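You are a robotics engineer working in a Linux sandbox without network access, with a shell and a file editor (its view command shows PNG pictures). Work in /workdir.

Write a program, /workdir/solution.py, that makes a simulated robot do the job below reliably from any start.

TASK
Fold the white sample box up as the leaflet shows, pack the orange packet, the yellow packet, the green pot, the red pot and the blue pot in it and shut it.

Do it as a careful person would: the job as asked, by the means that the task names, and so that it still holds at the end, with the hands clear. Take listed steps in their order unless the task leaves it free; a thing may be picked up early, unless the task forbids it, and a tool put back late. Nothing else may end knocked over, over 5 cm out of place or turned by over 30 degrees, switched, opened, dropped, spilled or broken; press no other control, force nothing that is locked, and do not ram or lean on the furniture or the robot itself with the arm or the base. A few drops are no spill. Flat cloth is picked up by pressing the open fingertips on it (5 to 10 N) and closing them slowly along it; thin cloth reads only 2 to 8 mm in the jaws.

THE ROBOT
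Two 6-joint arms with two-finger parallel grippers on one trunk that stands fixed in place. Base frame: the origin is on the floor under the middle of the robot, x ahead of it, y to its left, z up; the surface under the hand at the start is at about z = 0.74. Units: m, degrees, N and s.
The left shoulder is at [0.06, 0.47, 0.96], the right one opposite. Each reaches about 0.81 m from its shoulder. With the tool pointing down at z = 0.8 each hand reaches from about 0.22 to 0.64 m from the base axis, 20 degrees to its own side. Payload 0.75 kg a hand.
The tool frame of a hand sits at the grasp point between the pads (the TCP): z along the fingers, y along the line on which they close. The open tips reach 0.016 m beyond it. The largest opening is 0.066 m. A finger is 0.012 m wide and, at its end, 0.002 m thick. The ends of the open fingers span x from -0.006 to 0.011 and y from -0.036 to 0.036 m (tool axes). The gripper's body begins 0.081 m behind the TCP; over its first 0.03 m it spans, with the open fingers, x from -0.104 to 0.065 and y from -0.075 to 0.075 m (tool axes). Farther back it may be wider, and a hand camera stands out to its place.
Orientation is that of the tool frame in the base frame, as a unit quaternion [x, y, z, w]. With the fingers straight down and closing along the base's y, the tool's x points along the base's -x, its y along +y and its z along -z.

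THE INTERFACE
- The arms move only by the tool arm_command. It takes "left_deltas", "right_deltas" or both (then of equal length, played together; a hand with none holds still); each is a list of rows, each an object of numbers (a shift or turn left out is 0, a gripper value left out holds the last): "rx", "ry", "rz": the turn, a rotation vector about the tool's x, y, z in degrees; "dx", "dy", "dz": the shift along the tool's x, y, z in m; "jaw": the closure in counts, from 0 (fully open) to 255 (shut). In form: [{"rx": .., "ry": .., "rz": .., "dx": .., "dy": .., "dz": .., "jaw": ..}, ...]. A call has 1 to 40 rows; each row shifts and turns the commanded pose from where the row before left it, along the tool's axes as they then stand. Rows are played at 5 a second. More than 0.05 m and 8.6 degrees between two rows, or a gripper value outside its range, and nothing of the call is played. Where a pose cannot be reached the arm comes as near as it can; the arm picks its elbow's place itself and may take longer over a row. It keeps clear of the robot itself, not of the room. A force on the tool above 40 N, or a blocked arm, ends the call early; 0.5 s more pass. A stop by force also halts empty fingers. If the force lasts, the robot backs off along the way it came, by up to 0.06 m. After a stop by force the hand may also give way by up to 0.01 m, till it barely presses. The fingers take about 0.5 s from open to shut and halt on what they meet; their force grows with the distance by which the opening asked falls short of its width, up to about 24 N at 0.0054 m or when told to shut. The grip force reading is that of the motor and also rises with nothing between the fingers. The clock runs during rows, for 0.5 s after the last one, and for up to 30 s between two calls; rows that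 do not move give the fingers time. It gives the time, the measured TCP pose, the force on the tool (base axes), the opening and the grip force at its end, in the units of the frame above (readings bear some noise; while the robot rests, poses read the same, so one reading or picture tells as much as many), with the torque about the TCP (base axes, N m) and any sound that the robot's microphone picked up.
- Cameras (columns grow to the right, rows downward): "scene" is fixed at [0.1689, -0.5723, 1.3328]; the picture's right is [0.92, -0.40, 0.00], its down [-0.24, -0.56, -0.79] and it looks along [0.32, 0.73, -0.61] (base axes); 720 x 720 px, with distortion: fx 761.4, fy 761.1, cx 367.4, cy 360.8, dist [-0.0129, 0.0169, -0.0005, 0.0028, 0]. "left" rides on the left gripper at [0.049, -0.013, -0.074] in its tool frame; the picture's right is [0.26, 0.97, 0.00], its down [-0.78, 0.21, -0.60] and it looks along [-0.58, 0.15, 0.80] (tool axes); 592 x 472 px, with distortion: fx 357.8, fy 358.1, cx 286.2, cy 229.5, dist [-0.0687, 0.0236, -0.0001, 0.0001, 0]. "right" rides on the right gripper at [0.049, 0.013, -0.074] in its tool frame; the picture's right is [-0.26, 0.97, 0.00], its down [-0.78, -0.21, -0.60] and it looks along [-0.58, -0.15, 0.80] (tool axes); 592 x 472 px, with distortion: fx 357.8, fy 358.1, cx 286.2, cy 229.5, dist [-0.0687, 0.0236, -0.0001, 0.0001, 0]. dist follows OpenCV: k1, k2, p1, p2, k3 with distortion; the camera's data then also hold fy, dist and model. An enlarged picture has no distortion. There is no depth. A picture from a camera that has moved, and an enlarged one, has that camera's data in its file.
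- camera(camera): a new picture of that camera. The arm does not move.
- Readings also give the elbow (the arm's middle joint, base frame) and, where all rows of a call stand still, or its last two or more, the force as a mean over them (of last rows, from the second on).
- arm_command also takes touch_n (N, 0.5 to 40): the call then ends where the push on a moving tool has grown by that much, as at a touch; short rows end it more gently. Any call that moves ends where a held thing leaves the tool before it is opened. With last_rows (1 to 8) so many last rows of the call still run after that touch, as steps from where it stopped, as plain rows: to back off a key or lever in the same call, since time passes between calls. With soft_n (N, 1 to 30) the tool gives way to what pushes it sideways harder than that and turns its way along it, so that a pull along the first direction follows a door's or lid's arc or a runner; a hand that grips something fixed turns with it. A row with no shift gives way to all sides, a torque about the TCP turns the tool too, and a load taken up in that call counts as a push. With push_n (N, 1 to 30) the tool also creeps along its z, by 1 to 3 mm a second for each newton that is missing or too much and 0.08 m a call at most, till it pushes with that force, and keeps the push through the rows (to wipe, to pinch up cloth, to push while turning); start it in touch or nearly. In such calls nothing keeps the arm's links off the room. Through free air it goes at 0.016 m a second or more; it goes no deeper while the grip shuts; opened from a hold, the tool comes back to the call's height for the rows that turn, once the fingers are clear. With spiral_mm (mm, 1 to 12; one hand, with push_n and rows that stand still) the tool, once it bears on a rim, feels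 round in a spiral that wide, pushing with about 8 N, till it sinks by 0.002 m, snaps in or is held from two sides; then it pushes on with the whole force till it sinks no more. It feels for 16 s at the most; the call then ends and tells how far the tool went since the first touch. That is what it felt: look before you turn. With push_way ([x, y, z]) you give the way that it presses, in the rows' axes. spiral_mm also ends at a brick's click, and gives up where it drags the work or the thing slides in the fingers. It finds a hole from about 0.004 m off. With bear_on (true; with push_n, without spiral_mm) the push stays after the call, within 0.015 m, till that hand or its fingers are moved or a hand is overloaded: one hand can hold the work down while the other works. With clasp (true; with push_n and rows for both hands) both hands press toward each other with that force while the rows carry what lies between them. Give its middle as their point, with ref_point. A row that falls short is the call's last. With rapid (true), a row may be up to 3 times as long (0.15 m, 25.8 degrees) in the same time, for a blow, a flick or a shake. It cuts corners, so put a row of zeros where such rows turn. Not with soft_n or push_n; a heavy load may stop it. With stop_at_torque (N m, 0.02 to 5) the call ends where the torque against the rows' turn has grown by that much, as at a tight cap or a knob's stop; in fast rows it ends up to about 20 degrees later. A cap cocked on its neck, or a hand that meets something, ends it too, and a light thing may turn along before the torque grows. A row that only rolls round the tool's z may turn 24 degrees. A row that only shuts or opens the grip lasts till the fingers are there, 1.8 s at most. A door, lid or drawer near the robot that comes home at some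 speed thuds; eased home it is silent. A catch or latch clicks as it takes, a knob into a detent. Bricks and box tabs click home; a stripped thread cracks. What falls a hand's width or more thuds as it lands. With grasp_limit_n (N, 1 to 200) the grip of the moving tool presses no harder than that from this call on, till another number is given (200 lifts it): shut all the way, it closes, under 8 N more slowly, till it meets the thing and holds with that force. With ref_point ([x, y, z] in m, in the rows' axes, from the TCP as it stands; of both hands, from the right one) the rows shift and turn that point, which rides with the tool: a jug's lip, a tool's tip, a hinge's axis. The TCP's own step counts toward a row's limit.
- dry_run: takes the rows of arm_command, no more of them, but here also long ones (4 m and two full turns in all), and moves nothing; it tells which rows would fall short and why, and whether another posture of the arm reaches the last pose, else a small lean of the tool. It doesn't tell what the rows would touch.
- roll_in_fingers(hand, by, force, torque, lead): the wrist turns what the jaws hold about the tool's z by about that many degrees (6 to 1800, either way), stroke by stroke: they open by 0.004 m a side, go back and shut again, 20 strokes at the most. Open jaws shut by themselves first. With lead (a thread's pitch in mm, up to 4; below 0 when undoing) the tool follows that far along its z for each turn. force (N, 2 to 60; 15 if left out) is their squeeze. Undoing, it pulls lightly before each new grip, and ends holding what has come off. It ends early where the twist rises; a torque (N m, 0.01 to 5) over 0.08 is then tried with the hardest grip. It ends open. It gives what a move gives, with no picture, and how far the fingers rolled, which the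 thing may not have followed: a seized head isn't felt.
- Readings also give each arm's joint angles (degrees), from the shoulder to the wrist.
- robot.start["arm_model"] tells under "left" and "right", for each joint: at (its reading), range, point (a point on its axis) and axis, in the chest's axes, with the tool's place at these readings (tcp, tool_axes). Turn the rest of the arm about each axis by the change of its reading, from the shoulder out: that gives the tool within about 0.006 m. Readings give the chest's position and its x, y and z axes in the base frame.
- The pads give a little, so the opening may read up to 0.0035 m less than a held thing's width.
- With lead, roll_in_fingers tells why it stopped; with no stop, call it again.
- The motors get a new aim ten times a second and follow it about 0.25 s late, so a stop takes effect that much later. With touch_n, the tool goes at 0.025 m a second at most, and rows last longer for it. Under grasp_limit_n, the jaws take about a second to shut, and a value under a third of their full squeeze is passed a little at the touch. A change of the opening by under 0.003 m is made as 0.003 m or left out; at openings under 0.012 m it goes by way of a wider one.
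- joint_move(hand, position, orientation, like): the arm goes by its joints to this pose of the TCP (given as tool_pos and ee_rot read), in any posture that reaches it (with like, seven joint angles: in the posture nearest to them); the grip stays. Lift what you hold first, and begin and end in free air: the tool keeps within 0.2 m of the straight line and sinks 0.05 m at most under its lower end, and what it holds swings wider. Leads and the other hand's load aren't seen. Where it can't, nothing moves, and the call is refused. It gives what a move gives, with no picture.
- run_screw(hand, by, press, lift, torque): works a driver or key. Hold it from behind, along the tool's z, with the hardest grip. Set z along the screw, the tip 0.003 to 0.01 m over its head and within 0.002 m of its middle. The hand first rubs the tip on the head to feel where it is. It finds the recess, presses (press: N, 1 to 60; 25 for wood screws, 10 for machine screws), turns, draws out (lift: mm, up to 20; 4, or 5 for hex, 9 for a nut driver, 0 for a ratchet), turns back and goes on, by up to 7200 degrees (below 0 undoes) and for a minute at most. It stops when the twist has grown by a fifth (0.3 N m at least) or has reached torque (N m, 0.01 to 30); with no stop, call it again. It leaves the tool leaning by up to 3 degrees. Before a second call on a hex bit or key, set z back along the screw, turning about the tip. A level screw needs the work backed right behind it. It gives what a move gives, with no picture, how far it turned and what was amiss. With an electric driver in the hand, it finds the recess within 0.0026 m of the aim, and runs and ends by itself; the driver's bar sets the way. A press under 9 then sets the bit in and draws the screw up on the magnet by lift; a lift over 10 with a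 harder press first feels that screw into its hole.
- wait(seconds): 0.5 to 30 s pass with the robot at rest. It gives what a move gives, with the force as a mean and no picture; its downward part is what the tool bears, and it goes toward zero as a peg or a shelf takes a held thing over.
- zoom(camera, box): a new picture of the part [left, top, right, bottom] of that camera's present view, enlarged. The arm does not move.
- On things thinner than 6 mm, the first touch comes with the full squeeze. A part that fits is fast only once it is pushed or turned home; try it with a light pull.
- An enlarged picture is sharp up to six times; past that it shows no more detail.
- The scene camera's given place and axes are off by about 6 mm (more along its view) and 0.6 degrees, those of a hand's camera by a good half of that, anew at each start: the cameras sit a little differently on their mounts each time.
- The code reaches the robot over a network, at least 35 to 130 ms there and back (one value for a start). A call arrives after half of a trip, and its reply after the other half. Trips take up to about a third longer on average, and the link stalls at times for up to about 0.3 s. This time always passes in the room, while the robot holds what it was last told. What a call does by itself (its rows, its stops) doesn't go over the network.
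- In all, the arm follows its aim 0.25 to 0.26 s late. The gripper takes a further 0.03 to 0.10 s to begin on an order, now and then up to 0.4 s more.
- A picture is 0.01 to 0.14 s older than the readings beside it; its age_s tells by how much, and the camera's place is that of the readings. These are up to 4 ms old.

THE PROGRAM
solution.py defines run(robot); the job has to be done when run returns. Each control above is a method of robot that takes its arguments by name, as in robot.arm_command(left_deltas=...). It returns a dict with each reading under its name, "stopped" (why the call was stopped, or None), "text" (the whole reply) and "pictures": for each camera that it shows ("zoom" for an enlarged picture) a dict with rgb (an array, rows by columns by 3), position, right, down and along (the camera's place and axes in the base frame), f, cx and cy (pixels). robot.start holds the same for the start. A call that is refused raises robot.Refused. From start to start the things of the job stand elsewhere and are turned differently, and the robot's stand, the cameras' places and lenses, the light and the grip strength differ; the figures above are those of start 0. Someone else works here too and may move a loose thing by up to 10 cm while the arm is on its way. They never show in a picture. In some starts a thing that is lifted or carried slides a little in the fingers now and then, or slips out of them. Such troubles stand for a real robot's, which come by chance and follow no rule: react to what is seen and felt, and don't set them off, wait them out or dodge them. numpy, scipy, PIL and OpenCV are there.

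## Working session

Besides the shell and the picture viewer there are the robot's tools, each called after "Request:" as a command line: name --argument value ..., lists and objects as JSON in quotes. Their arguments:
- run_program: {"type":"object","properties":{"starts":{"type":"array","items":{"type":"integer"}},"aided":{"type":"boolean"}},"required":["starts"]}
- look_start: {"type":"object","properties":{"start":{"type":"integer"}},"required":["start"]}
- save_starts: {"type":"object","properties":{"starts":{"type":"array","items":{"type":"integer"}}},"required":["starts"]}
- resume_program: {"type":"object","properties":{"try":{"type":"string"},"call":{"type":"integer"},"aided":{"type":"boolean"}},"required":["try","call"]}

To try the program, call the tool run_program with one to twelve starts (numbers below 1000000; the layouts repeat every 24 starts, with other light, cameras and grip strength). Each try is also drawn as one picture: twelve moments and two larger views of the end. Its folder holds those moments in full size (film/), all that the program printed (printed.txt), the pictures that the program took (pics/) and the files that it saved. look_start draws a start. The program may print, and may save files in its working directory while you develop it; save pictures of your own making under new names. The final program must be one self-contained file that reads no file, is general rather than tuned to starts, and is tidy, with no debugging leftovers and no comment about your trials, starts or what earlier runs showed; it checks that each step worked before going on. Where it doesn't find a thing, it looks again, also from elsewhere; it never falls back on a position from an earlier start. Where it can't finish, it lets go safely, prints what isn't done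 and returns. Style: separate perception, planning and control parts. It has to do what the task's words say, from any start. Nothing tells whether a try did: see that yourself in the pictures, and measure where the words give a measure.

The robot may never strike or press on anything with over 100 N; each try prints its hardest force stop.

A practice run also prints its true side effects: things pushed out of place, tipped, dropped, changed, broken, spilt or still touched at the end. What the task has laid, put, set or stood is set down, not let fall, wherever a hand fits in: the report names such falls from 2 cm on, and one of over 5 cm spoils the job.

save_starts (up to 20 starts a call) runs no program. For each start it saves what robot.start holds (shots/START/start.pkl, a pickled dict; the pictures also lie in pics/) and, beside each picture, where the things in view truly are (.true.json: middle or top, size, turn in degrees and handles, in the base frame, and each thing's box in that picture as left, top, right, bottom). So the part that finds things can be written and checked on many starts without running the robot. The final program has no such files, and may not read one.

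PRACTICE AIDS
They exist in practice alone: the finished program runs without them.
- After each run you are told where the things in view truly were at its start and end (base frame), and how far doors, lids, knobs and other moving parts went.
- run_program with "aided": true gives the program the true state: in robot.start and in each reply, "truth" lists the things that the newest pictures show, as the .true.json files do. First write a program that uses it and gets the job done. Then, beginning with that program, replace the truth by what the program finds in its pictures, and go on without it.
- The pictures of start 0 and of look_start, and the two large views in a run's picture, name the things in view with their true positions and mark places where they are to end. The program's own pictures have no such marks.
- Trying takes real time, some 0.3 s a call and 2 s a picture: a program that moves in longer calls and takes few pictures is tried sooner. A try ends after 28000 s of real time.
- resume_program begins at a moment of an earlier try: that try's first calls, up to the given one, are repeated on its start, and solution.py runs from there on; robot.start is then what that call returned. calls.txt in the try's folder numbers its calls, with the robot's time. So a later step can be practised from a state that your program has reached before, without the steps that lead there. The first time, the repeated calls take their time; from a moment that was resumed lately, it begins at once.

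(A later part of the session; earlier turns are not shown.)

```bash
cd /workdir/p; cat 60_skills.py
```

```text
# ---------------------------------------------------------------------- strokes on the card

class Fold:
    """Strokes that fold a panel up: the inner fingertip stands on its parent, the outer one works its free edge."""

    def __init__(self, arm, straddle, depth, angle):
        self.arm, self.straddle, self.depth, self.angle = arm, straddle, depth, angle
        self.inner = 0.0

    def at(self, roll, width, up=3.0):
        return self.straddle.at(-1, self.inner, up, roll, width)

    def tip(self, finger):
        return apply(inv(self.straddle.crease) @ self.arm.pose, fingertip(finger * self.straddle.outer, self.arm.opening))

    def tell(self, tag):  #dev
        say(self.arm, tag + ' o%.1f' % self.tip(1)[2], self.straddle.crease, -self.straddle.outer)  #dev

    def stand(self, inner, roll, width, force):
        """Sets the inner fingertip on the parent panel, with the outer one beyond the free edge."""
        self.inner = inner
        self.arm.come_down(self.at(roll, width, 17 + self.depth * sin(self.angle)), width, 45)
        self.arm.move(self.at(roll, width, 11), To(), speed=70)
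        self.arm.settle()
        self.arm.touch_down(self.at(roll, width), force)

    def let_go(self, roll):
        width = self.arm.width = self.arm.opening
        self.inner = self.tip(-1)[0]
        self.arm.leave(To(self.at(roll - 2, width + 4), width + 4, push=12), To(self.at(roll - 10, OPEN, 5), OPEN, push=0, rows=3),
                       self.at(5, OPEN, 70))

    def prise(self, failures):
        """Lifts a panel that lies flat: the outer fingertip slides in along the table, nips the edge and rises with it."""
        arm, width = self.arm, min(OPEN, self.depth + 24)
        tilt = (0, 0.6, -0.6)[failures % 3]
        self.stand(self.depth + 5 - width, tilt - 2.8, width, 26)
        self.tell('B')  #dev
        for roll in (-2.4, -2.4, -2.4, -2.2, -1.8, -1.3, -0.8):
            arm.move(To(self.at(tilt + roll, arm.opening - 3), arm.width - 3.3, push=arm.bearing_down(27), rows=2), To(), grip=16)
            self.tell('close')  #dev
            if arm.grip > 11:
                break
        self.inner, width = self.tip(-1)[0], arm.opening
        arm.move(To(self.at(0, width), width - 8, rows=3), To())
        self.tell('nip')  #dev
        arm.move(To(self.at(3, width), push=arm.bearing_down(27), rows=2), *[self.at(roll, width) for roll in (6, 10, 14)], swing=15)
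        self.tell('roll14')  #dev
        arm.move(*[To(self.at(roll, arm.opening), push=arm.bearing_down(24)) for roll in (19, 24)], swing=20, grip=9)
        self.tell('roll24')  #dev
        arm.body.wait(3)
        self.let_go(24)

    def roll_up(self):
        """Takes an edge that stands a little off the table, and rolls the hand over it."""
        arm, reach = self.arm, self.depth * cos(self.angle)
        width = min(OPEN, reach + 24)
        self.stand(reach + 5 - width, -1, width, 28)
        arm.move(To(self.at(-1, width - 6), width - 14, rows=4), To(), speed=25, grip=9)
        self.tell('pinch')  #dev
        for rolls, grip in (((5, 10, 15, 20), 9), ((26, 32), 7), ((39, FULL_ROLL), 5)):
            arm.move(*[To(self.at(roll, arm.opening), max(arm.opening - 10, 8), push=arm.bearing_down(23)) for roll in rolls], swing=20, grip=grip)
        self.tell('roll46')  #dev
        arm.body.wait(4)
        self.let_go(FULL_ROLL)

    def press_over(self, angle):
        """Draws a raised panel over toward the inner finger, to an angle well past upright, so that it keeps its fold."""
        arm, reach = self.arm, self.depth * cos(self.angle)
        inner = max(-28, reach + 5 - OPEN)
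        self.stand(inner, 0, min(OPEN, reach + 16 - inner), 25)
        *way, last = [To(self.at(roll, width), width, rows=2) for roll, width in plan_press(self.depth, inner, self.angle, angle)]
        arm.move(*way, To(), swing=20, grip=24)
        self.tell('way')  #dev
        arm.move(To(push=arm.bearing_down(24)), last, pause(0.6))
        arm.body.wait(10)
        self.tell('to%d w%.1f' % (angle, last.width))  #dev
        arm.leave(To(self.at(FULL_ROLL - 8, 34, 3.5), 34, push=8, rows=5), To(self.at(12, 48, 5), 48, push=0, rows=4), self.at(5, 48, 70))


def pinch(arm, goal, way_in, grip=20):
    """Closes the fingers on the card."""
    arm.come_down(way_in, 34, 45)
    arm.move(goal, To(width=0, rows=2), pause(0.6), speed=60, grip=grip)
    if not 1 < arm.opening < 8:
        raise Setback("the fingers missed the card")


def pull(arm, box, distance, v=0.0):
    """Draws the box toward the robot, with the fingertips on a flat part of it."""
    start = box.frame() @ tool_at([0, v, CARD], pointing_down(-90 * OWN_SIDE[arm.hand]))
    arm.pin(start, OPEN, 17)
    arm.move(pose(-distance * X) @ start, To(), speed=50)
    arm.lift_off()


def haul(arm, start, end, angle):
    """Slides the box over the table by its raised far side."""
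    pinch(arm, start.holding(22, angle), start.holding(60, angle))
    arm.move(raised(start.holding(22, angle), 1), raised(end.holding(22, angle), 1), To(), speed=60, swing=12)
    arm.settle()
    arm.leave(To(width=34, rows=3), end.holding(80, angle), grip=FULL_GRIP)


def swing_ear(arm, box, name, top, dwell):
    """Swings an ear in, to an angle well past square, so that it keeps its fold."""
    lean = min(range(4, 21, 2), key=lambda lean: max(ear_strain(arm.hand, box, name, lean), -8) + 0.1 * abs(lean - 8))

    def at(angle, behind=1.5, width=None, height=16):
        width = width or np.clip(9 + (130 - angle) / 4, 9, 18)
        return To(ear_pose(arm.hand, box, name, angle, min(angle, top - 12, 134), lean, height, width, behind), width)

    start, wide = box.angles[name] if box.angles[name] > 20 else -8, 11 + 48 * cos(box.angles[PANELS[name].parent])
    arm.come_down(at(start, wide, 44, 58).pose, 44, 30)
    arm.move(at(start, wide, 44), at(start, 8), To(), speed=80)
    arm.move(*[at(angle) for angle in np.arange(start + 10, top, 14)], at(top), To(), speed=50)
    arm.body.wait(dwell)
    say(arm, 'top', box.frame())  #dev
    arm.leave(*[at(angle) for angle in np.linspace(top, 85, 4)], at(85, 14, 30), at(85, 14, 30, 85), speed=90)


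def crease_front(arm, box):
    """Takes the inner wall by its raised edge, and breaks in the creases of the front wall and the wall's top."""
    straddle = Straddle(arm.hand, box.crease("front wall"))

    def under(out, up):
        return straddle.at(1, out, up, -42, 24)

    def holding(*angles, distance=25):
        return straddle.at(0, *on_inner_wall(angles, distance), sum(angles) - 90, 0)

    arm.come_down(under(111, 14), 24)
    arm.move(under(103, 7), under(83, 7), under(73, 12), under(*on_inner_wall((10, 26, 5), 23, 1.5)), To(), speed=40)
    arm.move(To(holding(16, 27, 5), 0, rows=4), pause(0.6), grip=24)
    say(arm, 'pinch', straddle.crease)  #dev
    if arm.opening < 1:
        raise Setback("the fingers missed the inner wall")
    arm.move(*[holding(angle, 28, 6) for angle in (30, 45, 60, 75)], pause(1), swing=25, speed=80)
    arm.move(holding(62, 40, 9), holding(48, 55, 12), holding(36, 72, 15), holding(26, 90, 16), pause(2), swing=25, speed=60)
    say(arm, 'bend', straddle.crease)  #dev
    arm.leave(holding(40, 50, 3), To(width=30, rows=2), holding(40, 50, 3, distance=80), speed=70, grip=FULL_GRIP)


def roll_in(arm, box):
    """Pushes the front wall up, rolls the inner wall down over the ears and squeezes both together. Tells whether they met."""
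    straddle = Straddle(arm.hand, box.crease("front wall"))
    angles = np.array([box.angles[name] for name in FRONT])

    def pushing(out, up):
        return straddle.at(-1, out, up, -45, 51)

    def tell(tag):  #dev
        say(arm, tag, straddle.crease, -straddle.outer)  #dev
    arm.travel(pushing(*on_inner_wall(angles, 75, 30)), 51)
    arm.move(pushing(*on_inner_wall(angles, 33, 18)), To())
    arm.settle()
    arm.move(pushing(*on_inner_wall(angles + [3, 2, 1], 33, 3.5)), pushing(*on_inner_wall((56, 58, 3), 28, 3.5)), pushing(-5, 72), To(), speed=60)
    tell('push')  #dev
    for way in (((-11, 66, 2), (-14, 60, 5), (-15, 55, 7), (-15, 52, 9)), ((-15, 56, 3), (-15, 52, 9), (-15, 55, 4))):
        arm.move(*[To(pushing(out, up), push=push, rows=3) for out, up, push in way], To(), speed=30)
        tell('press')  #dev
    for inner, outer, push, firmly in (((-25, 55), (4.5, 21), 2, False), ((-32, 55), (1, 21), 2, True), ((-32, 50), (1, 21), 6, False),
                                       ((-32, 42), (1, 21), 7, True), ((-31, 32), (2, 19), 6, False), ((-31, 21), (3, 14), 5, False)):
        arm.move(To(*straddle.spanning(inner, outer), push=arm.push * [1, 1, 0] - push * Z, rows=2), To(), speed=30)
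        if firmly:
            arm.insist(12, straddle.crease[:3, :2].T, 1.5)
        tell('%d,%d' % inner)  #dev
    return seat_tabs(arm, box)


def seat_tabs(arm, box):
    """Squeezes the front wall and the inner wall together, and draws the tabs down into their slots. Tells whether the walls met."""
    straddle = Straddle(arm.hand, box.crease("front wall"))
    for _ in range(3):
        arm.move(To(straddle.at(1, 3, 10, 0, 33), 33, push=0, rows=3), To(), speed=30)
        arm.insist(14, tolerance=2, tries=3)
        arm.move(*[To(straddle.at(1, 1.5, up, 0, max(width, 9)), width, rows=3) for up, width in ((11, 24), (14, 18), (18, 12))],
                 To(straddle.at(1, 1.5, 22, 0, 9), 0, push=0, rows=4), pause(0.6), grip=FULL_GRIP)
        say(arm, 'squeeze', straddle.crease)  #dev
        if arm.opening < 11:
            break
    doubled = 5 < arm.opening < 11
    if doubled:
        arm.move(To(straddle.at(1, 1.5, 10, 0, 9), push=6, rows=6), To(), grip=10)
        say(arm, 'slide', straddle.crease)  #dev
        arm.bear_down(24)
        say(arm, 'slide', straddle.crease)  #dev
    arm.leave(To(width=30, rows=3), To(push=0, rows=2), straddle.at(0, -3.5, 75, 0, 0), grip=FULL_GRIP)
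    say(arm, 'away', straddle.crease)  #dev
    return doubled


def press_tabs_home(arm, box):
    """Presses on the top of the doubled wall."""
    goal = box.frame() @ tool_at([0, PANELS["front wall"].hinge[1] - 5, 51], pointing_down(-90), np.array([2.5, 0, 16]))
    arm.come_down(raised(goal, 12), 10, 18)
    arm.touch_down(goal, 29)
    say(arm, 'down', box.frame())  #dev
    arm.lift_off(30)


def crease_back(arm, box):
    """Lifts the lid by its flap, so that the back wall takes a fold and the lid stays a little off the table."""
    start, flap = box.angles["back wall"], box.angles["flap"]

    def holding(angle, opened=None, radius=24):
        opened = min(0.7 * (angle - start), 42) if opened is None else opened
        return Straddle(arm.hand, box.changed({"back wall": angle}).crease("flap"), -50, 24).holding(radius, flap - opened)

    top = max(angle for angle in range(50, 76, 5) if angle == 50 or strain(arm.hand, holding(angle)) < 5)
    pinch(arm, holding(start), holding(start, radius=50))
    arm.move(*[holding(angle) for angle in np.linspace(start + 10, top, 7)], pause(1), speed=80)
    say(arm, 'lift%d' % top, box.frame())  #dev
    arm.leave(holding(50, 15), holding(28, 0), To(width=30, rows=2), holding(28, 0, 80), speed=80, grip=FULL_GRIP)


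def bring_lid_over(arm, box):
    """Gets the fingers under the lid, pushes the back wall up and the lid over, till the wings are in the box."""
    back, lid = box.angles["back wall"], box.angles["lid"]
    if back < 40:
        way = [from_behind(box, apply(box.frame(), [0, v, z]), 55) for v, z in ((-317, 200), (-317, 70), (-287, 40), (-247, 28))]
    else:
        way = [on_lid(box, back, lid, 120, outside=outside) for outside in (50, 15)]
        way.insert(0, within_reach(arm.hand, raised(way[0], 50)))
    arm.travel(way[0], 50)
    arm.move(*way[1:], To())
    arm.move(*[on_lid(box, angle, max(lid, (angle - 25) / 5.5), 120) for angle in (25, 45, 60, 75, 89) if angle > back], To(), speed=80)
    say(arm, 'up', box.frame())  #dev
    arm.move(*[on_lid(box, 90, *stage) for stage in ((24, 110, 55), (39, 92, 50), (50, 76, 46)) if stage[0] > lid + back - 90], To(), speed=50)
    say(arm, 'ajar', box.frame())  #dev


def tuck_flap(body, box):
    """The left hand leaves the front wall and guides the flap in behind it, while the right one brings the lid down."""
    left, right = body["left"], body["right"]

    def guiding(v, z):
        return from_front(box, v, z, 36, -6)

    left.move(To(push=0, rows=2), from_front(box, 83, 56, 42, 8), from_front(box, 112, 66, 42, 8), To(), speed=60)
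    body.move(left=[guiding(105, 80), To()], right=[on_lid(box, 90, 58, 68, 42), on_lid(box, 90, 65, 62, 40), To()], speed=40)
    left.settle()
    right.insist(10)
    glance(left, '65', box)  #dev
    left.move(guiding(64, 80), To(), speed=30)
    left.insist(8)
    glance(left, 'push', box)  #dev
    for angle, v, z in ((73, 65, 69), (81, 66, 65)):
        body.move(left=[guiding(v, z), To()], right=[on_lid(box, 90, angle, 60, 40), To()], speed=20)
        right.insist(14)
        glance(left, str(angle), box)  #dev
    left.leave(To(guiding(100, 75), push=0), guiding(130, 130), speed=60)
    right.move(To(on_lid(box, 90, 90, 60, 40), push=14, rows=6), To(), speed=20)
    say(right, 'home', box.frame())  #dev
    right.leave(To(push=0, rows=2), on_lid(box, 90, 90, 60, 40, 70), speed=60)


# ------------------------------------------------------------------------ carrying the goods

GOODS_GRIP = 7


def reach_for(arm, carry):
    """Brings the open fingers to just above the item."""
    arm.move(To(raised(carry.pose_at(carry.item), 24), carry.opening), To(), speed=GENTLY)
    arm.settle()


def take(arm, carry):
    goal = carry.pose_at(carry.item)
    arm.move(goal, To(), speed=35)
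    arm.settle(2.5, 2)
    if arm.miss()[2] < -5:
        raise Setback("the fingers came down on something")
    arm.move(To(width=carry.width - 14, rows=4), pause(1), grip=GOODS_GRIP)
    say(arm, 'take %d' % carry.width, carry.item.frame)  #dev
    if not carry.width - 6 < arm.opening < carry.width + 4 + carry.skew / 2:
        raise Setback(f"the fingers missed the {carry.item.name}")


def deliver(arm, carry, height):
    """Carries the item at that height above the table, sets it down and draws the fingers out."""
    goal, held = carry.pose_at(carry.goal), arm.opening

    def check():
        if arm.opening < min(held, carry.width) - 4:
            raise Setback(f"the {carry.item.name} slipped")

    arm.move(within_reach(arm.hand, raised(arm.goal, height)), speed=100, carrying=True)
    check()
    arm.travel(within_reach(arm.hand, raised(goal, height)), None)
    arm.settle(2.5, carrying=True)
    check()
    arm.move(raised(goal, 7), To(), speed=40, carrying=True)
    arm.settle(carrying=True)
    arm.move(raised(goal, -1.5), To(), speed=25, carrying=True)
    say(arm, 'set', carry.goal.frame)  #dev
    check()
    arm.leave(To(width=min(arm.opening + 8, OPEN), rows=2), pause(0.4), raised(goal, 30), within_reach(arm.hand, raised(goal, 70)), speed=80)
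```

```bash
cd /workdir/p; cat 70_job.py 90_dev.py
```

```text
# =====================================================================================
# The job
# =====================================================================================

class Job:
    """The steps of the leaflet. Each looks first, does what is still lacking, and looks again."""

    def __init__(self, robot):
        self.body = Body(robot)
        self.box, self.place = None, None
        self.unsure = {}  # creases that were worked on since the last look, each with the span it may lie in
        self.items = {}
        self.stowed = set()  # items that were set down in the box, and were seen to lie well there

    def steps(self):
        return [("find the blank", self.survey), ("fold up the far side", self.fold_far_side),
                ("make room", self.make_room), ("fold up the near side", self.fold_near_side),
                ("fold in the back ears", self.fold_back_ears), ("fold in the front ears", self.fold_front_ears),
                ("fold and lock the front wall", self.lock_front), ("fold up the wings and the flap", self.fold_lid_edges),
                ("draw the box near", self.draw_near), ("pack the packets and the pots", self.pack), ("shut the lid", self.shut)]

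    @property
    def locked(self):
        return self.body.clicks >= 2

    # ---------------------------------------------------------------------------- looking

    def park(self, *hands):
        for hand in hands:
            if np.linalg.norm(self.body[hand].goal - PARK[hand]) > 1:
                self.body[hand].travel(PARK[hand])

    def survey(self):
        """Finds the flat blank, and calibrates both arms on it."""
        sightings, box = [], Box((360, 60, 0))
        self.park("right", "left")
        for hand in HANDS:
            arm, side = self.body[hand], OWN_SIDE[hand]
            for x, y, height in ((370, 250, 340), (330, 120, 340), (420, 330, 300)):
                view = arm.view_from(viewpoint(hand, (x, y * side, TABLE + height), (370, (y - 220) * side, TABLE)))
                found = best_place([view], best_place([view], Box((360, 60, 0)), 240, 90, 12), 24, 8, 4)
                if Sighting(hand, arm.joints, arm.mount, view, found).fit.shows_box():
                    break
            else:
                raise Setback("the blank is not to be seen")
            box = box if sightings else found
            for goal in survey_poses(hand, box):
                view = arm.view_from(goal)
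                sighting = Sighting(hand, arm.joints, arm.mount, view, best_place([view], box, 48, 8, 6))
                print('   sighting', hand, sighting.fit.good.sum(), '%.2f' % sighting.fit.share(sighting.fit.on_table))  #dev
                if sighting.fit.shows_box() and sighting.fit.share(sighting.fit.on_table) > 0.75:
                    sightings.append(sighting)
            self.park(hand)
        errors, place, misfit = calibrate(sightings, box.place)
        print('misfit %.2f' % misfit, place, *errors.values(), sep='\n   ')  #dev
        if misfit > 2.5 or any(sum(s.hand == hand for s in sightings) < 5 for hand in HANDS):
            raise Setback("the views of the blank disagree")
        for hand in HANDS:
            self.body[hand].errors = errors[hand]
        self.box = Box(place)
        self.place = work_place(self.box) + NEAR_SIDE_ROOM
        gauge(self)  #dev

    def look(self, hand, eye, target, least=1):
        """Brings the estimate of the box up to date, with further views from elsewhere if need be. Gives the last view."""
        dev_mark(self)  #dev
        views = []
        for swing, height in ((0, 250), (45, 260), (-45, 300)):
            aim = apply(self.box.frame(), [target + turn(Z, swing) @ np.subtract(eye, target) * [1, 1, 0] + height * Z, target])
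            views.append(self.body[hand].view_from(viewpoint(hand, *aim)))
            fit, doubtful = track(views, self.box, self.unsure)
            if not fit.shows_box():
                views = views[-1:]
                fit, doubtful = track(views, self.box, self.unsure, 130, 30, 8)
            seen(self, hand, views, fit, doubtful)  #dev
            if fit.shows_box():
                self.box = self.box.changed(place=fit.box.place)
                if len(views) >= (3 if doubtful else least):
                    self.box, self.unsure = fit.box.changed(LOCKED if self.locked else {}), {}
                    return views[-1]
        raise Setback("the box is not clearly seen")

    def note_items(self, view):
        found = {name: find_item(view, name, self.box) for name in HUES}
        found = {name: item for name, item in found.items() if item and well_seen(view, item)}
        self.items |= found
        seen_items(self, found, view)  #dev
        return found

    def search(self, names):
        """Looks over the table till all these items are found."""
        missing = set(names) - set(self.items)
        for x, y in ((540, 230), (540, 80), (540, -70), (540, -220), (400, 200), (400, 50), (400, -100), (400, -250),
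                     (640, 150), (640, -150), (500, 350), (280, 150), (280, -150)):
            if missing:
                hand = "left" if y > 0 else "right"
                self.park(OTHER[hand])
                eye = np.array([x, y, TABLE + 270]) + 130 * unit((SHOULDER[hand] - [x, y, 0]) * [1, 1, 0])
                missing -= set(self.note_items(self.body[hand].view_from(viewpoint(hand, eye, (x, y, TABLE)))))
        if missing:
            raise Setback("not to be seen: " + ", ".join(missing))

    def others(self, name):
        return [item for item in self.items.values() if item.name != name]

    # ---------------------------------------------------------------------------- folding

    def fold_up(self, name, want, hands):
        """Works on a crease till its panel stays up at about the wanted angle."""
        overfold, prisings = want / 0.65 + 11, itertools.count()
        for _ in range(12):
            hand = plan_fold(self.box, name, hands, self.items.values())[0].hand
            self.park(OTHER[hand])
            self.look(hand, *crease_watch(hand, name))
            angle = self.box.angles[name]
            if angle > want - 5:
                return
            if name != "far side" and self.bring_to_place(8 if angle < 7 else 16, 6):
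                continue
            fold = Fold(self.body[hand], plan_fold(self.box, name, [hand], self.items.values())[0], PANELS[name].depth, max(angle, 0))
            print(name, hand, 'along %d lean %d' % (fold.straddle.along, fold.straddle.lean))  #dev
            if angle < 7:
                self.unsure[name] = (-5, 30)
                fold.prise(next(prisings))
            elif angle < 30:
                self.unsure[name] = (angle - 15, 75)
                fold.roll_up()
            else:
                self.unsure[name] = (angle - 15, 110)
                overfold += (want - angle) * (angle > 60)
                fold.press_over(min(overfold, 160))
        raise Setback(f"the {name} does not stay up")

    def fold_far_side(self):
        self.search(HUES)
        distance = plan_pull(self.box, self.items.values()) if self.box.angles["far side"] < 7 else 0
        if distance:
            self.park("right")
            pull(self.body["left"], self.box, distance)
            self.box = self.box.changed(place=self.box.place - [distance, 0, 0])
        self.fold_up("far side", 82, HANDS)

    def make_room(self):
        """Moves items off the work place, and slides the box there."""
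        for _ in range(12):
            item = max(self.items.values(), key=lambda item: item.point[0] if overlap(item, self.place) > 0 else 0)
            if overlap(item, self.place) <= 0:
                self.bring_to_place(6, 2.5)
                return
            spot = spot_aside(item, self.place, self.others(item.name))
            self.carry(plan_shifting(item, self.box, self.others(item.name), dict.fromkeys(HANDS, [spot])), 10)
        raise Setback("the work place does not get clear")

    def bring_to_place(self, tolerance, askew, place=None):
        """Slides the box to a place, by default the work place, unless it is near enough. Tells whether it was moved."""
        place = self.place if place is None else place
        for hauls in range(4):
            if np.linalg.norm(self.box.place[:2] - place[:2]) < tolerance and abs(self.box.place[2] - place[2]) < askew:
                return hauls > 0
            start, end = plan_haul(self.box, place)
            print('haul', start.hand, start.along, start.lean, self.box.place, place)  #dev
            self.park(OTHER[start.hand])
            self.look(start.hand, *crease_watch(start.hand, "far side"))
            start, end = plan_haul(self.box, place)
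            self.park(OTHER[start.hand])
            self.unsure["far side"] = (55, 110)
            haul(self.body[start.hand], start, end, self.box.angles["far side"])
            self.box = self.box.changed(place=place)
            self.look(start.hand, *crease_watch(start.hand, "far side"))
        raise Setback("the box does not come to the work place")

    def fold_near_side(self):
        self.fold_up("near side", 82, ["left"])
        if self.box.angles["far side"] < 76:
            self.fold_up("far side", 82, HANDS)
        self.place[0] = WORK_X

    def fold_ear(self, hand, name, want, top, dwell, pin):
        """One hand swings an ear in, while the other holds the box down."""
        arm, holder = self.body[hand], self.body[OTHER[hand]]
        watch = (0, 190 * OWN_SIDE[hand], 0), (0, 90 * OWN_SIDE[hand], 20)
        for stroke in range(5):
            if self.box.angles[name] >= want and name not in self.unsure:
                return holder.lift_off() if holder.push.any() else None
            if not holder.push.any():
                self.bring_to_place(12, 5, ear_place(hand, self.box, name, self.place))
                self.park(holder.hand)
                self.look(hand, *watch)
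                if self.box.angles[name] >= want:
                    return
                holder.pin(self.box.frame() @ pin, OPEN)
                say(holder, 'pin', self.box.frame())  #dev
            angle = self.box.angles[name]
            self.unsure[name] = (angle - 20, 120)
            swing_ear(arm, self.box, name, top + 4 * stroke, dwell)
            self.look(hand, *watch)
        raise Setback(f"the {name} does not stay in")

    def fold_back_ears(self):
        v = 110 if self.box.angles["front wall"] < 10 else 25
        for name in ("near back ear", "far back ear"):
            self.fold_ear("right", name, 85, 153, 25, tool_at([0, v, CARD], pointing_down(90, 20, -90)))

    def fold_front_ears(self):
        for name in ("far front ear", "near front ear"):
            self.fold_ear("left", name, 58, 122, 3, tool_at([0, -135, CARD], pointing_down(-90, 20, 90)))

    def look_at_front(self):
        """Sees how the front's three creases stand. Tells whether the wall stands doubled."""
        watch = (0, 190, 0), (0, 90, 20)
        if sum(self.box.angles[name] for name in FRONT) > 255:
            try:
                self.look("left", *watch, least=2)
                return True
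            except Setback:
                self.box = self.box.changed({name: 82 if name.endswith("side") else 74 for name in LOCKED})
                self.unsure |= {"front wall": (25, 70), "wall top": (45, 75), "inner wall": (0, 75)}
        self.look("left", *watch, least=1 + (len(self.unsure) > 1))
        return False

    def lock_front(self):
        """Raises the front wall, rolls the inner wall down and presses its tabs home, till both have clicked."""
        arm, holder = self.body["left"], self.body["right"]
        self.park("right")
        for attempt in range(14):
            if self.locked:
                self.box, self.unsure = self.box.changed(LOCKED), {}
                return
            doubled = self.look_at_front()
            angles = [self.box.angles[name] for name in FRONT]
            if angles[0] < 25 and not holder.push.any() and self.bring_to_place(10, 6):
                continue
            edge = on_inner_wall(angles, PANELS["inner wall"].depth)
            if angles[0] < 20 and edge[1] < 15:
                fold = Fold(arm, Straddle("left", self.box.crease("wall top")), PANELS["wall top"].depth, 8 * (edge[1] > 3.5))
                self.unsure |= {"wall top": (-2.5, 50)}
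                fold.roll_up() if fold.angle else fold.prise(attempt)
                continue
            if not doubled and not holder.push.any():
                holder.pin(self.box.frame() @ tool_at([0, -45, CARD], pointing_down(0, 40, 90)), 0)
                say(holder, 'pin', self.box.frame())  #dev
            if angles[0] < 25:
                self.unsure |= {"front wall": (0, 60), "wall top": (10, 70)}
                crease_front(arm, self.box)
                continue
            before, self.box = self.box, self.box.changed(LOCKED | {"wall top": 74, "inner wall": 105})
            if doubled:
                arm.come_down(Straddle("left", before.crease("front wall")).at(1, 8, 30, 0, 33), 33, 50)
            doubled = seat_tabs(arm, before) if doubled else roll_in(arm, before)
            if doubled and not self.locked:
                press_tabs_home(arm, before)
            if holder.push.any():
                holder.lift_off()
            self.park("right")
        raise Setback("the front wall does not lock")

    def fold_lid_edges(self):
        for name, want in (("near wing", 92), ("far wing", 92), ("flap", 84)):
            self.fold_up(name, want, ["right"])
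        self.unsure |= dict.fromkeys(("far back ear", "near back ear"), (60, 115))
        self.fold_back_ears()

    # ---------------------------------------------------------------------------- packing

    def carry(self, carry, height):
        """Takes an item, after a last look at it from close by, and sets it down where planned."""
        if carry is None:
            raise Setback("an item is out of reach")
        arm, item = self.body[carry.hand], carry.item
        print('carry', item.name, carry.hand, 'offset %d lean %d cost %.0f' % (carry.offset, carry.lean, carry.cost), item.point, '->', apply(inv(self.box.frame()), carry.goal.point), '%.0f' % wrap(carry.goal.yaw + carry.offset))  #dev
        self.park(OTHER[carry.hand])
        overhead = look_pose(carry.hand, carry.pose_at(item))
        view = arm.view_from(overhead)
        del self.items[item.name]
        found = self.note_items(view).get(item.name) or (item if still_there(view, item) else None)
        if found is None:
            return self.search([item.name])
        turned = 0 if item.round else (found.yaw - item.yaw + 90) % 180 - 90
        if np.linalg.norm(found.point - item.point) > 6 or abs(turned) > 8:
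            return
        carry.item = Item(item.name, found.point, item.yaw + turned)
        self.items.pop(item.name, None)
        reach_for(arm, carry)
        view = arm.view()
        keep(view, 'hover', truth=self.body.reply.get('truth'), box=(self.box.place, self.box.angles))  #dev
        if not still_there(view, carry.item):
            arm.move(overhead)
            return self.search([item.name])
        take(arm, carry)
        deliver(arm, carry, height)
        self.items[item.name] = carry.goal
        if packed(self.box, carry.goal):
            self.stowed.add(item.name)

    def look_inside(self):
        """Sees where the items in the box lie; those that are not seen there count as not found."""
        missing = set(self.stowed)
        self.park("right")
        for eye in ((0, 70, 0), (-70, 20, 0), (50, 60, 0)):
            missing -= set(self.note_items(self.look("left", eye, (0, 0, 0))))
            if not missing:
                break
        self.items = {name: item for name, item in self.items.items() if name not in missing}
        self.stowed = {name for name in self.stowed - missing if packed(self.box, self.items[name], -2)}

    def draw_near(self):
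        self.place[0] = PACKING_X
        self.bring_to_place(6, 2.5)
        self.items = {}

    def pack(self):
        for _ in range(20):
            self.look_inside()
            if len(self.stowed) == len(HUES):
                return
            self.search(HUES)
            carry = plan_next_carry(self.box, self.items.values(), self.stowed)
            if carry is None and self.box.place[0] > PACKING_X - 30:
                self.park("left")
                pull(self.body["right"], self.box, 22, -118)
                self.box = self.box.changed(place=self.box.place - [22, 0, 0])
            else:
                self.carry(carry, 60)
        raise Setback("the items do not all get into the box")

    # --------------------------------------------------------------------------- shutting

    def shut(self):
        left, right = self.body["left"], self.body["right"]
        watch = (-110, -140, 0), (0, -150, 20)
        for _ in range(6):
            self.park("left")
            self.look("right", *(watch if self.box.angles["back wall"] < 45 else ((-110, -60, 0), (0, -30, 40))))
            back, lid = (self.box.angles[name] for name in BACK)
            if back > 84 and back + lid > 175:
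                return self.park("right")
            left.pin(from_front(self.box, 77, 51, 42, 8), 40, 24)
            say(left, 'pin', self.box.frame())  #dev
            if back < 12:
                self.unsure |= {"back wall": (0, 45), "flap": (50, 105)}
                crease_back(right, self.box)
                left.lift_off()
                continue
            self.unsure |= {"back wall": (20, 95), "lid": (0, 95)}
            bring_lid_over(right, self.box)
            tuck_flap(self.body, self.box)
            self.box = self.box.changed({"back wall": 90, "lid": 90, "flap": 88})
        raise Setback("the lid does not stay shut")

    # ------------------------------------------------------------------------- recovering

    def let_go(self):
        """Opens the fingers a little and lifts both hands clear."""
        for arm in self.body.arms.values():
            for _ in range(3):
                try:
                    height = max(0, TABLE + 150 - arm.goal[2, 3])
                    arm.leave(To(width=min(arm.opening + 12, OPEN), push=0, rows=3), within_reach(arm.hand, raised(arm.goal, height)),
                              speed=80, grip=FULL_GRIP)
                    break
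                except Setback:
                    continue

    def attempt(self, step, tries=5):
        """Takes a step up again after a setback. Returns what kept it from being done, if anything."""
        for _ in range(tries):
            try:
                step()
                return None
            except Setback as setback:
                trouble = str(setback)
                print('SETBACK', self.body.calls, trouble[:200])  #dev
                dev_setback()  #dev
                self.let_go()
        return trouble


def run(robot):
    job = Job(robot)
    steps = job.steps()
    steps = dev_begin(job, steps)  #dev
    for number, (name, step) in enumerate(steps):
        trouble = job.attempt(step)
        if trouble:
            print(f"Stopped, because {trouble}. Not done: " + "; ".join(name for name, _ in steps[number:]))
            return
        dev_step(job, step)  #dev
    print("The box is folded, packed and shut.")

import pickle, json, os, sys, time, glob
np.set_printoptions(suppress=True,linewidth=200,precision=2)
TN={'left side':'far side','right side':'near side','left front ear':'far front ear','right front ear':'near front ear','left back ear':'far back ear','right back ear':'near back ear','lid flap':'flap','left lid wing':'far wing','right lid wing':'near wing'}
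SHORT={'far side':'SF','near side':'SN','far front ear':'EFF','near front ear':'ENF','far back ear':'EFB','near back ear':'ENB','front wall':'FW','wall top':'WT','inner wall':'IW','back wall':'BW','lid':'LID','flap':'FL','far wing':'WF','near wing':'WN'}
DEV=dict(n=0,gauge=np.eye(4),resume=None,stop=None,t0=time.time())
def debug_reply(b,name):
    extra=[l for l in b.reply['text'].split('\n') if not l.startswith(('t:','left_','right_','chest','stops so')) and 'joints allow' not in l]
    if extra and name=='arm_command' and not (len(extra)==1 and 'left the tool' in extra[0]): print('   TEXT',b.calls,[e[:200] for e in extra])
def true_parts(reply):
    return {TN.get(t['name'][17:],t['name'][17:]) or 'floor':t for t in reply.get('truth') or [] if t['name'].startswith('white sample box') and 'inside' not in t['name']}
def true_box(reply,prior):
    P=true_parts(reply); box=prior.changed({k:t['now'] for k,t in P.items() if 'now' in t})
    if 'floor' not in P: return box
    f=P['floor']; p0=np.array([f['centre'][0]*1000,f['centre'][1]*1000,wrap(f['yaw']-180)])
    PV={'lid':(0,-129.5),'flap':(0,-282.5),'front wall':(0,81.5),'back wall':(0,-81.5),'wall top':(0,129.6),'inner wall':(0,136.4),'far side':(101.5,0),'near side':(-101.5,0)}
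    def res(p):
        b=box.changed(place=p); out=[p-p0]
        for k,uv in PV.items():
            if k in P: out.append(apply(b.frame(k),[*uv,1.5])[:2]-np.array(P[k]['pivot'][:2])*1000)
        return np.concatenate(out)
    return box.changed(place=least_squares(res,p0).x)
def angles_text(reply):
    P=true_parts(reply); f=P.get('floor')
    tab=' tab%s'%on_inner_wall([P[k]['now'] for k in FRONT],50).round(1) if all(k in P for k in FRONT) and P['inner wall']['now']>60 and P['wall top']['now']<88 else ''
    return tab+' '.join('%s=%.0f'%(SHORT[k],t['now']) for k,t in P.items() if 'now' in t and abs(t['now'])>1.5)+(' @%.0f,%.0f,%.0f,%.0f'%(f['centre'][0]*1000,f['centre'][1]*1000,f['centre'][2]*1000-740,wrap(f['yaw']-180))+(' tilt%d'%f['tilt'] if f['tilt'] else '') if f else '')
def say(a,tag,F,side=0):
    R=F[:3,:3].T
    print('  . %-8s'%tag,a.hand[0],'tip',apply(inv(F)@a.pose,fingertip(side,a.opening)).round(1),'miss',(R@a.miss()).round(0),'F',(R@a.force).round(0),'w%.1f g%.0f'%(a.opening,a.grip),angles_text(a.body.reply))
def keep(view,tag,**k):
    DEV['n']+=1; name='%03d_%s'%(DEV['n'],tag); cv2.imwrite('s'+name+'.jpg',view.shot['rgb'][:,:,::-1])
    shot={k:v for k,v in view.shot.items()}; shot['rgb']=cv2.imencode('.png',shot['rgb'])[1]
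    pickle.dump(dict(shot=shot,pose=view.pose,gauge=DEV['gauge'],**k),open('v'+name+'.pkl','wb')); return name
def glance(a,tag,box):
    keep(a.view(),'g'+tag,truth=a.body.reply.get('truth'),box=(box.place,box.angles))
    for h in HANDS: say(a.body[h],tag,box.frame())
def gauge(job):
    if 'floor' in true_parts(job.body.robot.start):
        t=true_box(job.body.robot.start,job.box); DEV['gauge']=job.box.frame()@inv(t.frame()); print('gauge',job.box.place-t.place)
def seen(job,hand,views,fit,doubtful):
    r=job.body.reply; P=true_parts(r); t=true_box(r,fit.box); G=DEV['gauge']@t.frame(); tp=np.r_[G[:2,3],bearing(G[:,0])]
    name=keep(views[-1],'look',truth=r.get('truth'),box=(job.box.place,job.box.angles),unsure=dict(job.unsure),nviews=len(views))
    print('LOOK',name[:3],hand[0],'m%d'%DEV['mark'],fit.good.sum(),'%.2f'%fit.share(fit.on_table),'' if fit.shows_box() else 'LOST',fit.box.place.round(0),'err',(fit.box.place-tp).round(1) if 'floor' in P else '',
          ' '.join('%s%s=%.0f(%s)'%('*?'[k in doubtful] if k in job.unsure else '',SHORT[k],fit.box.angles[k],'%.0f'%t.angles[k] if k in P else '-') for k in CREASES if k in job.unsure or abs(fit.box.angles[k]-t.angles[k])>4))
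def seen_items(job,found,view):
    T={t['name']:t for t in job.body.reply.get('truth') or []}; out=[]
    name=keep(view,'items',truth=job.body.reply.get('truth'),box=(job.box.place,job.box.angles))
    for n,it in found.items():
        out.append('%s %s'%(n[0],it.point[:2].round(0))+(' err %s%s'%((it.point-apply(DEV['gauge'],1000*np.array(T[n]['centre'])))[:2].round(1),'' if it.round else ' %.0f'%(wrap(2*(it.yaw-T[n]['yaw']))/2)) if n in T else ''))
    print('  items',name[:3],' | '.join(out))
def dev_setback():
    DEV['setbacks']=DEV.get('setbacks',0)+1
    if DEV['setbacks']>DEV.get('most',3): raise RuntimeError('enough')
def dev_state(job):
    b=job.body
    return dict(arms={h:{k:v for k,v in b[h].__dict__.items() if k!='body'} for h in HANDS},calls=b.calls,clicks=b.clicks,box=(job.box.place,job.box.angles),place=job.place,unsure=job.unsure,gauge=DEV['gauge'],items={n:(i.point,i.yaw) for n,i in job.items.items()},stowed=job.stowed)
def dev_mark(job):
    DEV['mark']=job.body.calls; pickle.dump(dev_state(job),open('m%d.%s.pkl'%(job.body.calls,DEV['last']),'wb'))
def dev_begin(job,steps):
    names=[s.__name__ for _,s in steps]; DEV['last']='none'
    if DEV['resume']:
        c=[]
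        for f in sorted(glob.glob('/workdir/runs/*/*.pkl')):
            name=os.path.basename(f).split('.')[-2]
            if name in names and f>'/workdir/runs/071':
                st=pickle.load(open(f,'rb')); c.append((round(sum(np.abs(st['arms'][h]['reading']-job.body[h].reading).sum() for h in HANDS),1),-len(c),f,name,st))
        d,_,f,name,st=min(c); print('resume',f,d); DEV['last']=name
        for h in HANDS: job.body[h].__dict__.update(st['arms'][h])
        job.body.calls=st['calls']; job.body.clicks=st['clicks']; job.box=Box(*st['box']); job.place=st['place']; job.place[1]=max(job.place[1],15); job.unsure=st['unsure']; DEV['gauge']=st['gauge']
        job.items={n:Item(n,*k) for n,k in st['items'].items()}
        job.stowed=st.get('stowed',set()); steps=steps[names.index(name)+1:]
    if DEV['stop']: steps=steps[:[s.__name__ for _,s in steps].index(DEV['stop'])+1]
    return steps
def dev_step(job,step):
    b=job.body; DEV['last']=step.__name__
    pickle.dump(dev_state(job),open(step.__name__+'.pkl','wb'))
    print('== DONE',step.__name__,'call',b.calls,'t %.0f real %.0f'%(b.reply.get('t',0),time.time()-DEV['t0']))
```

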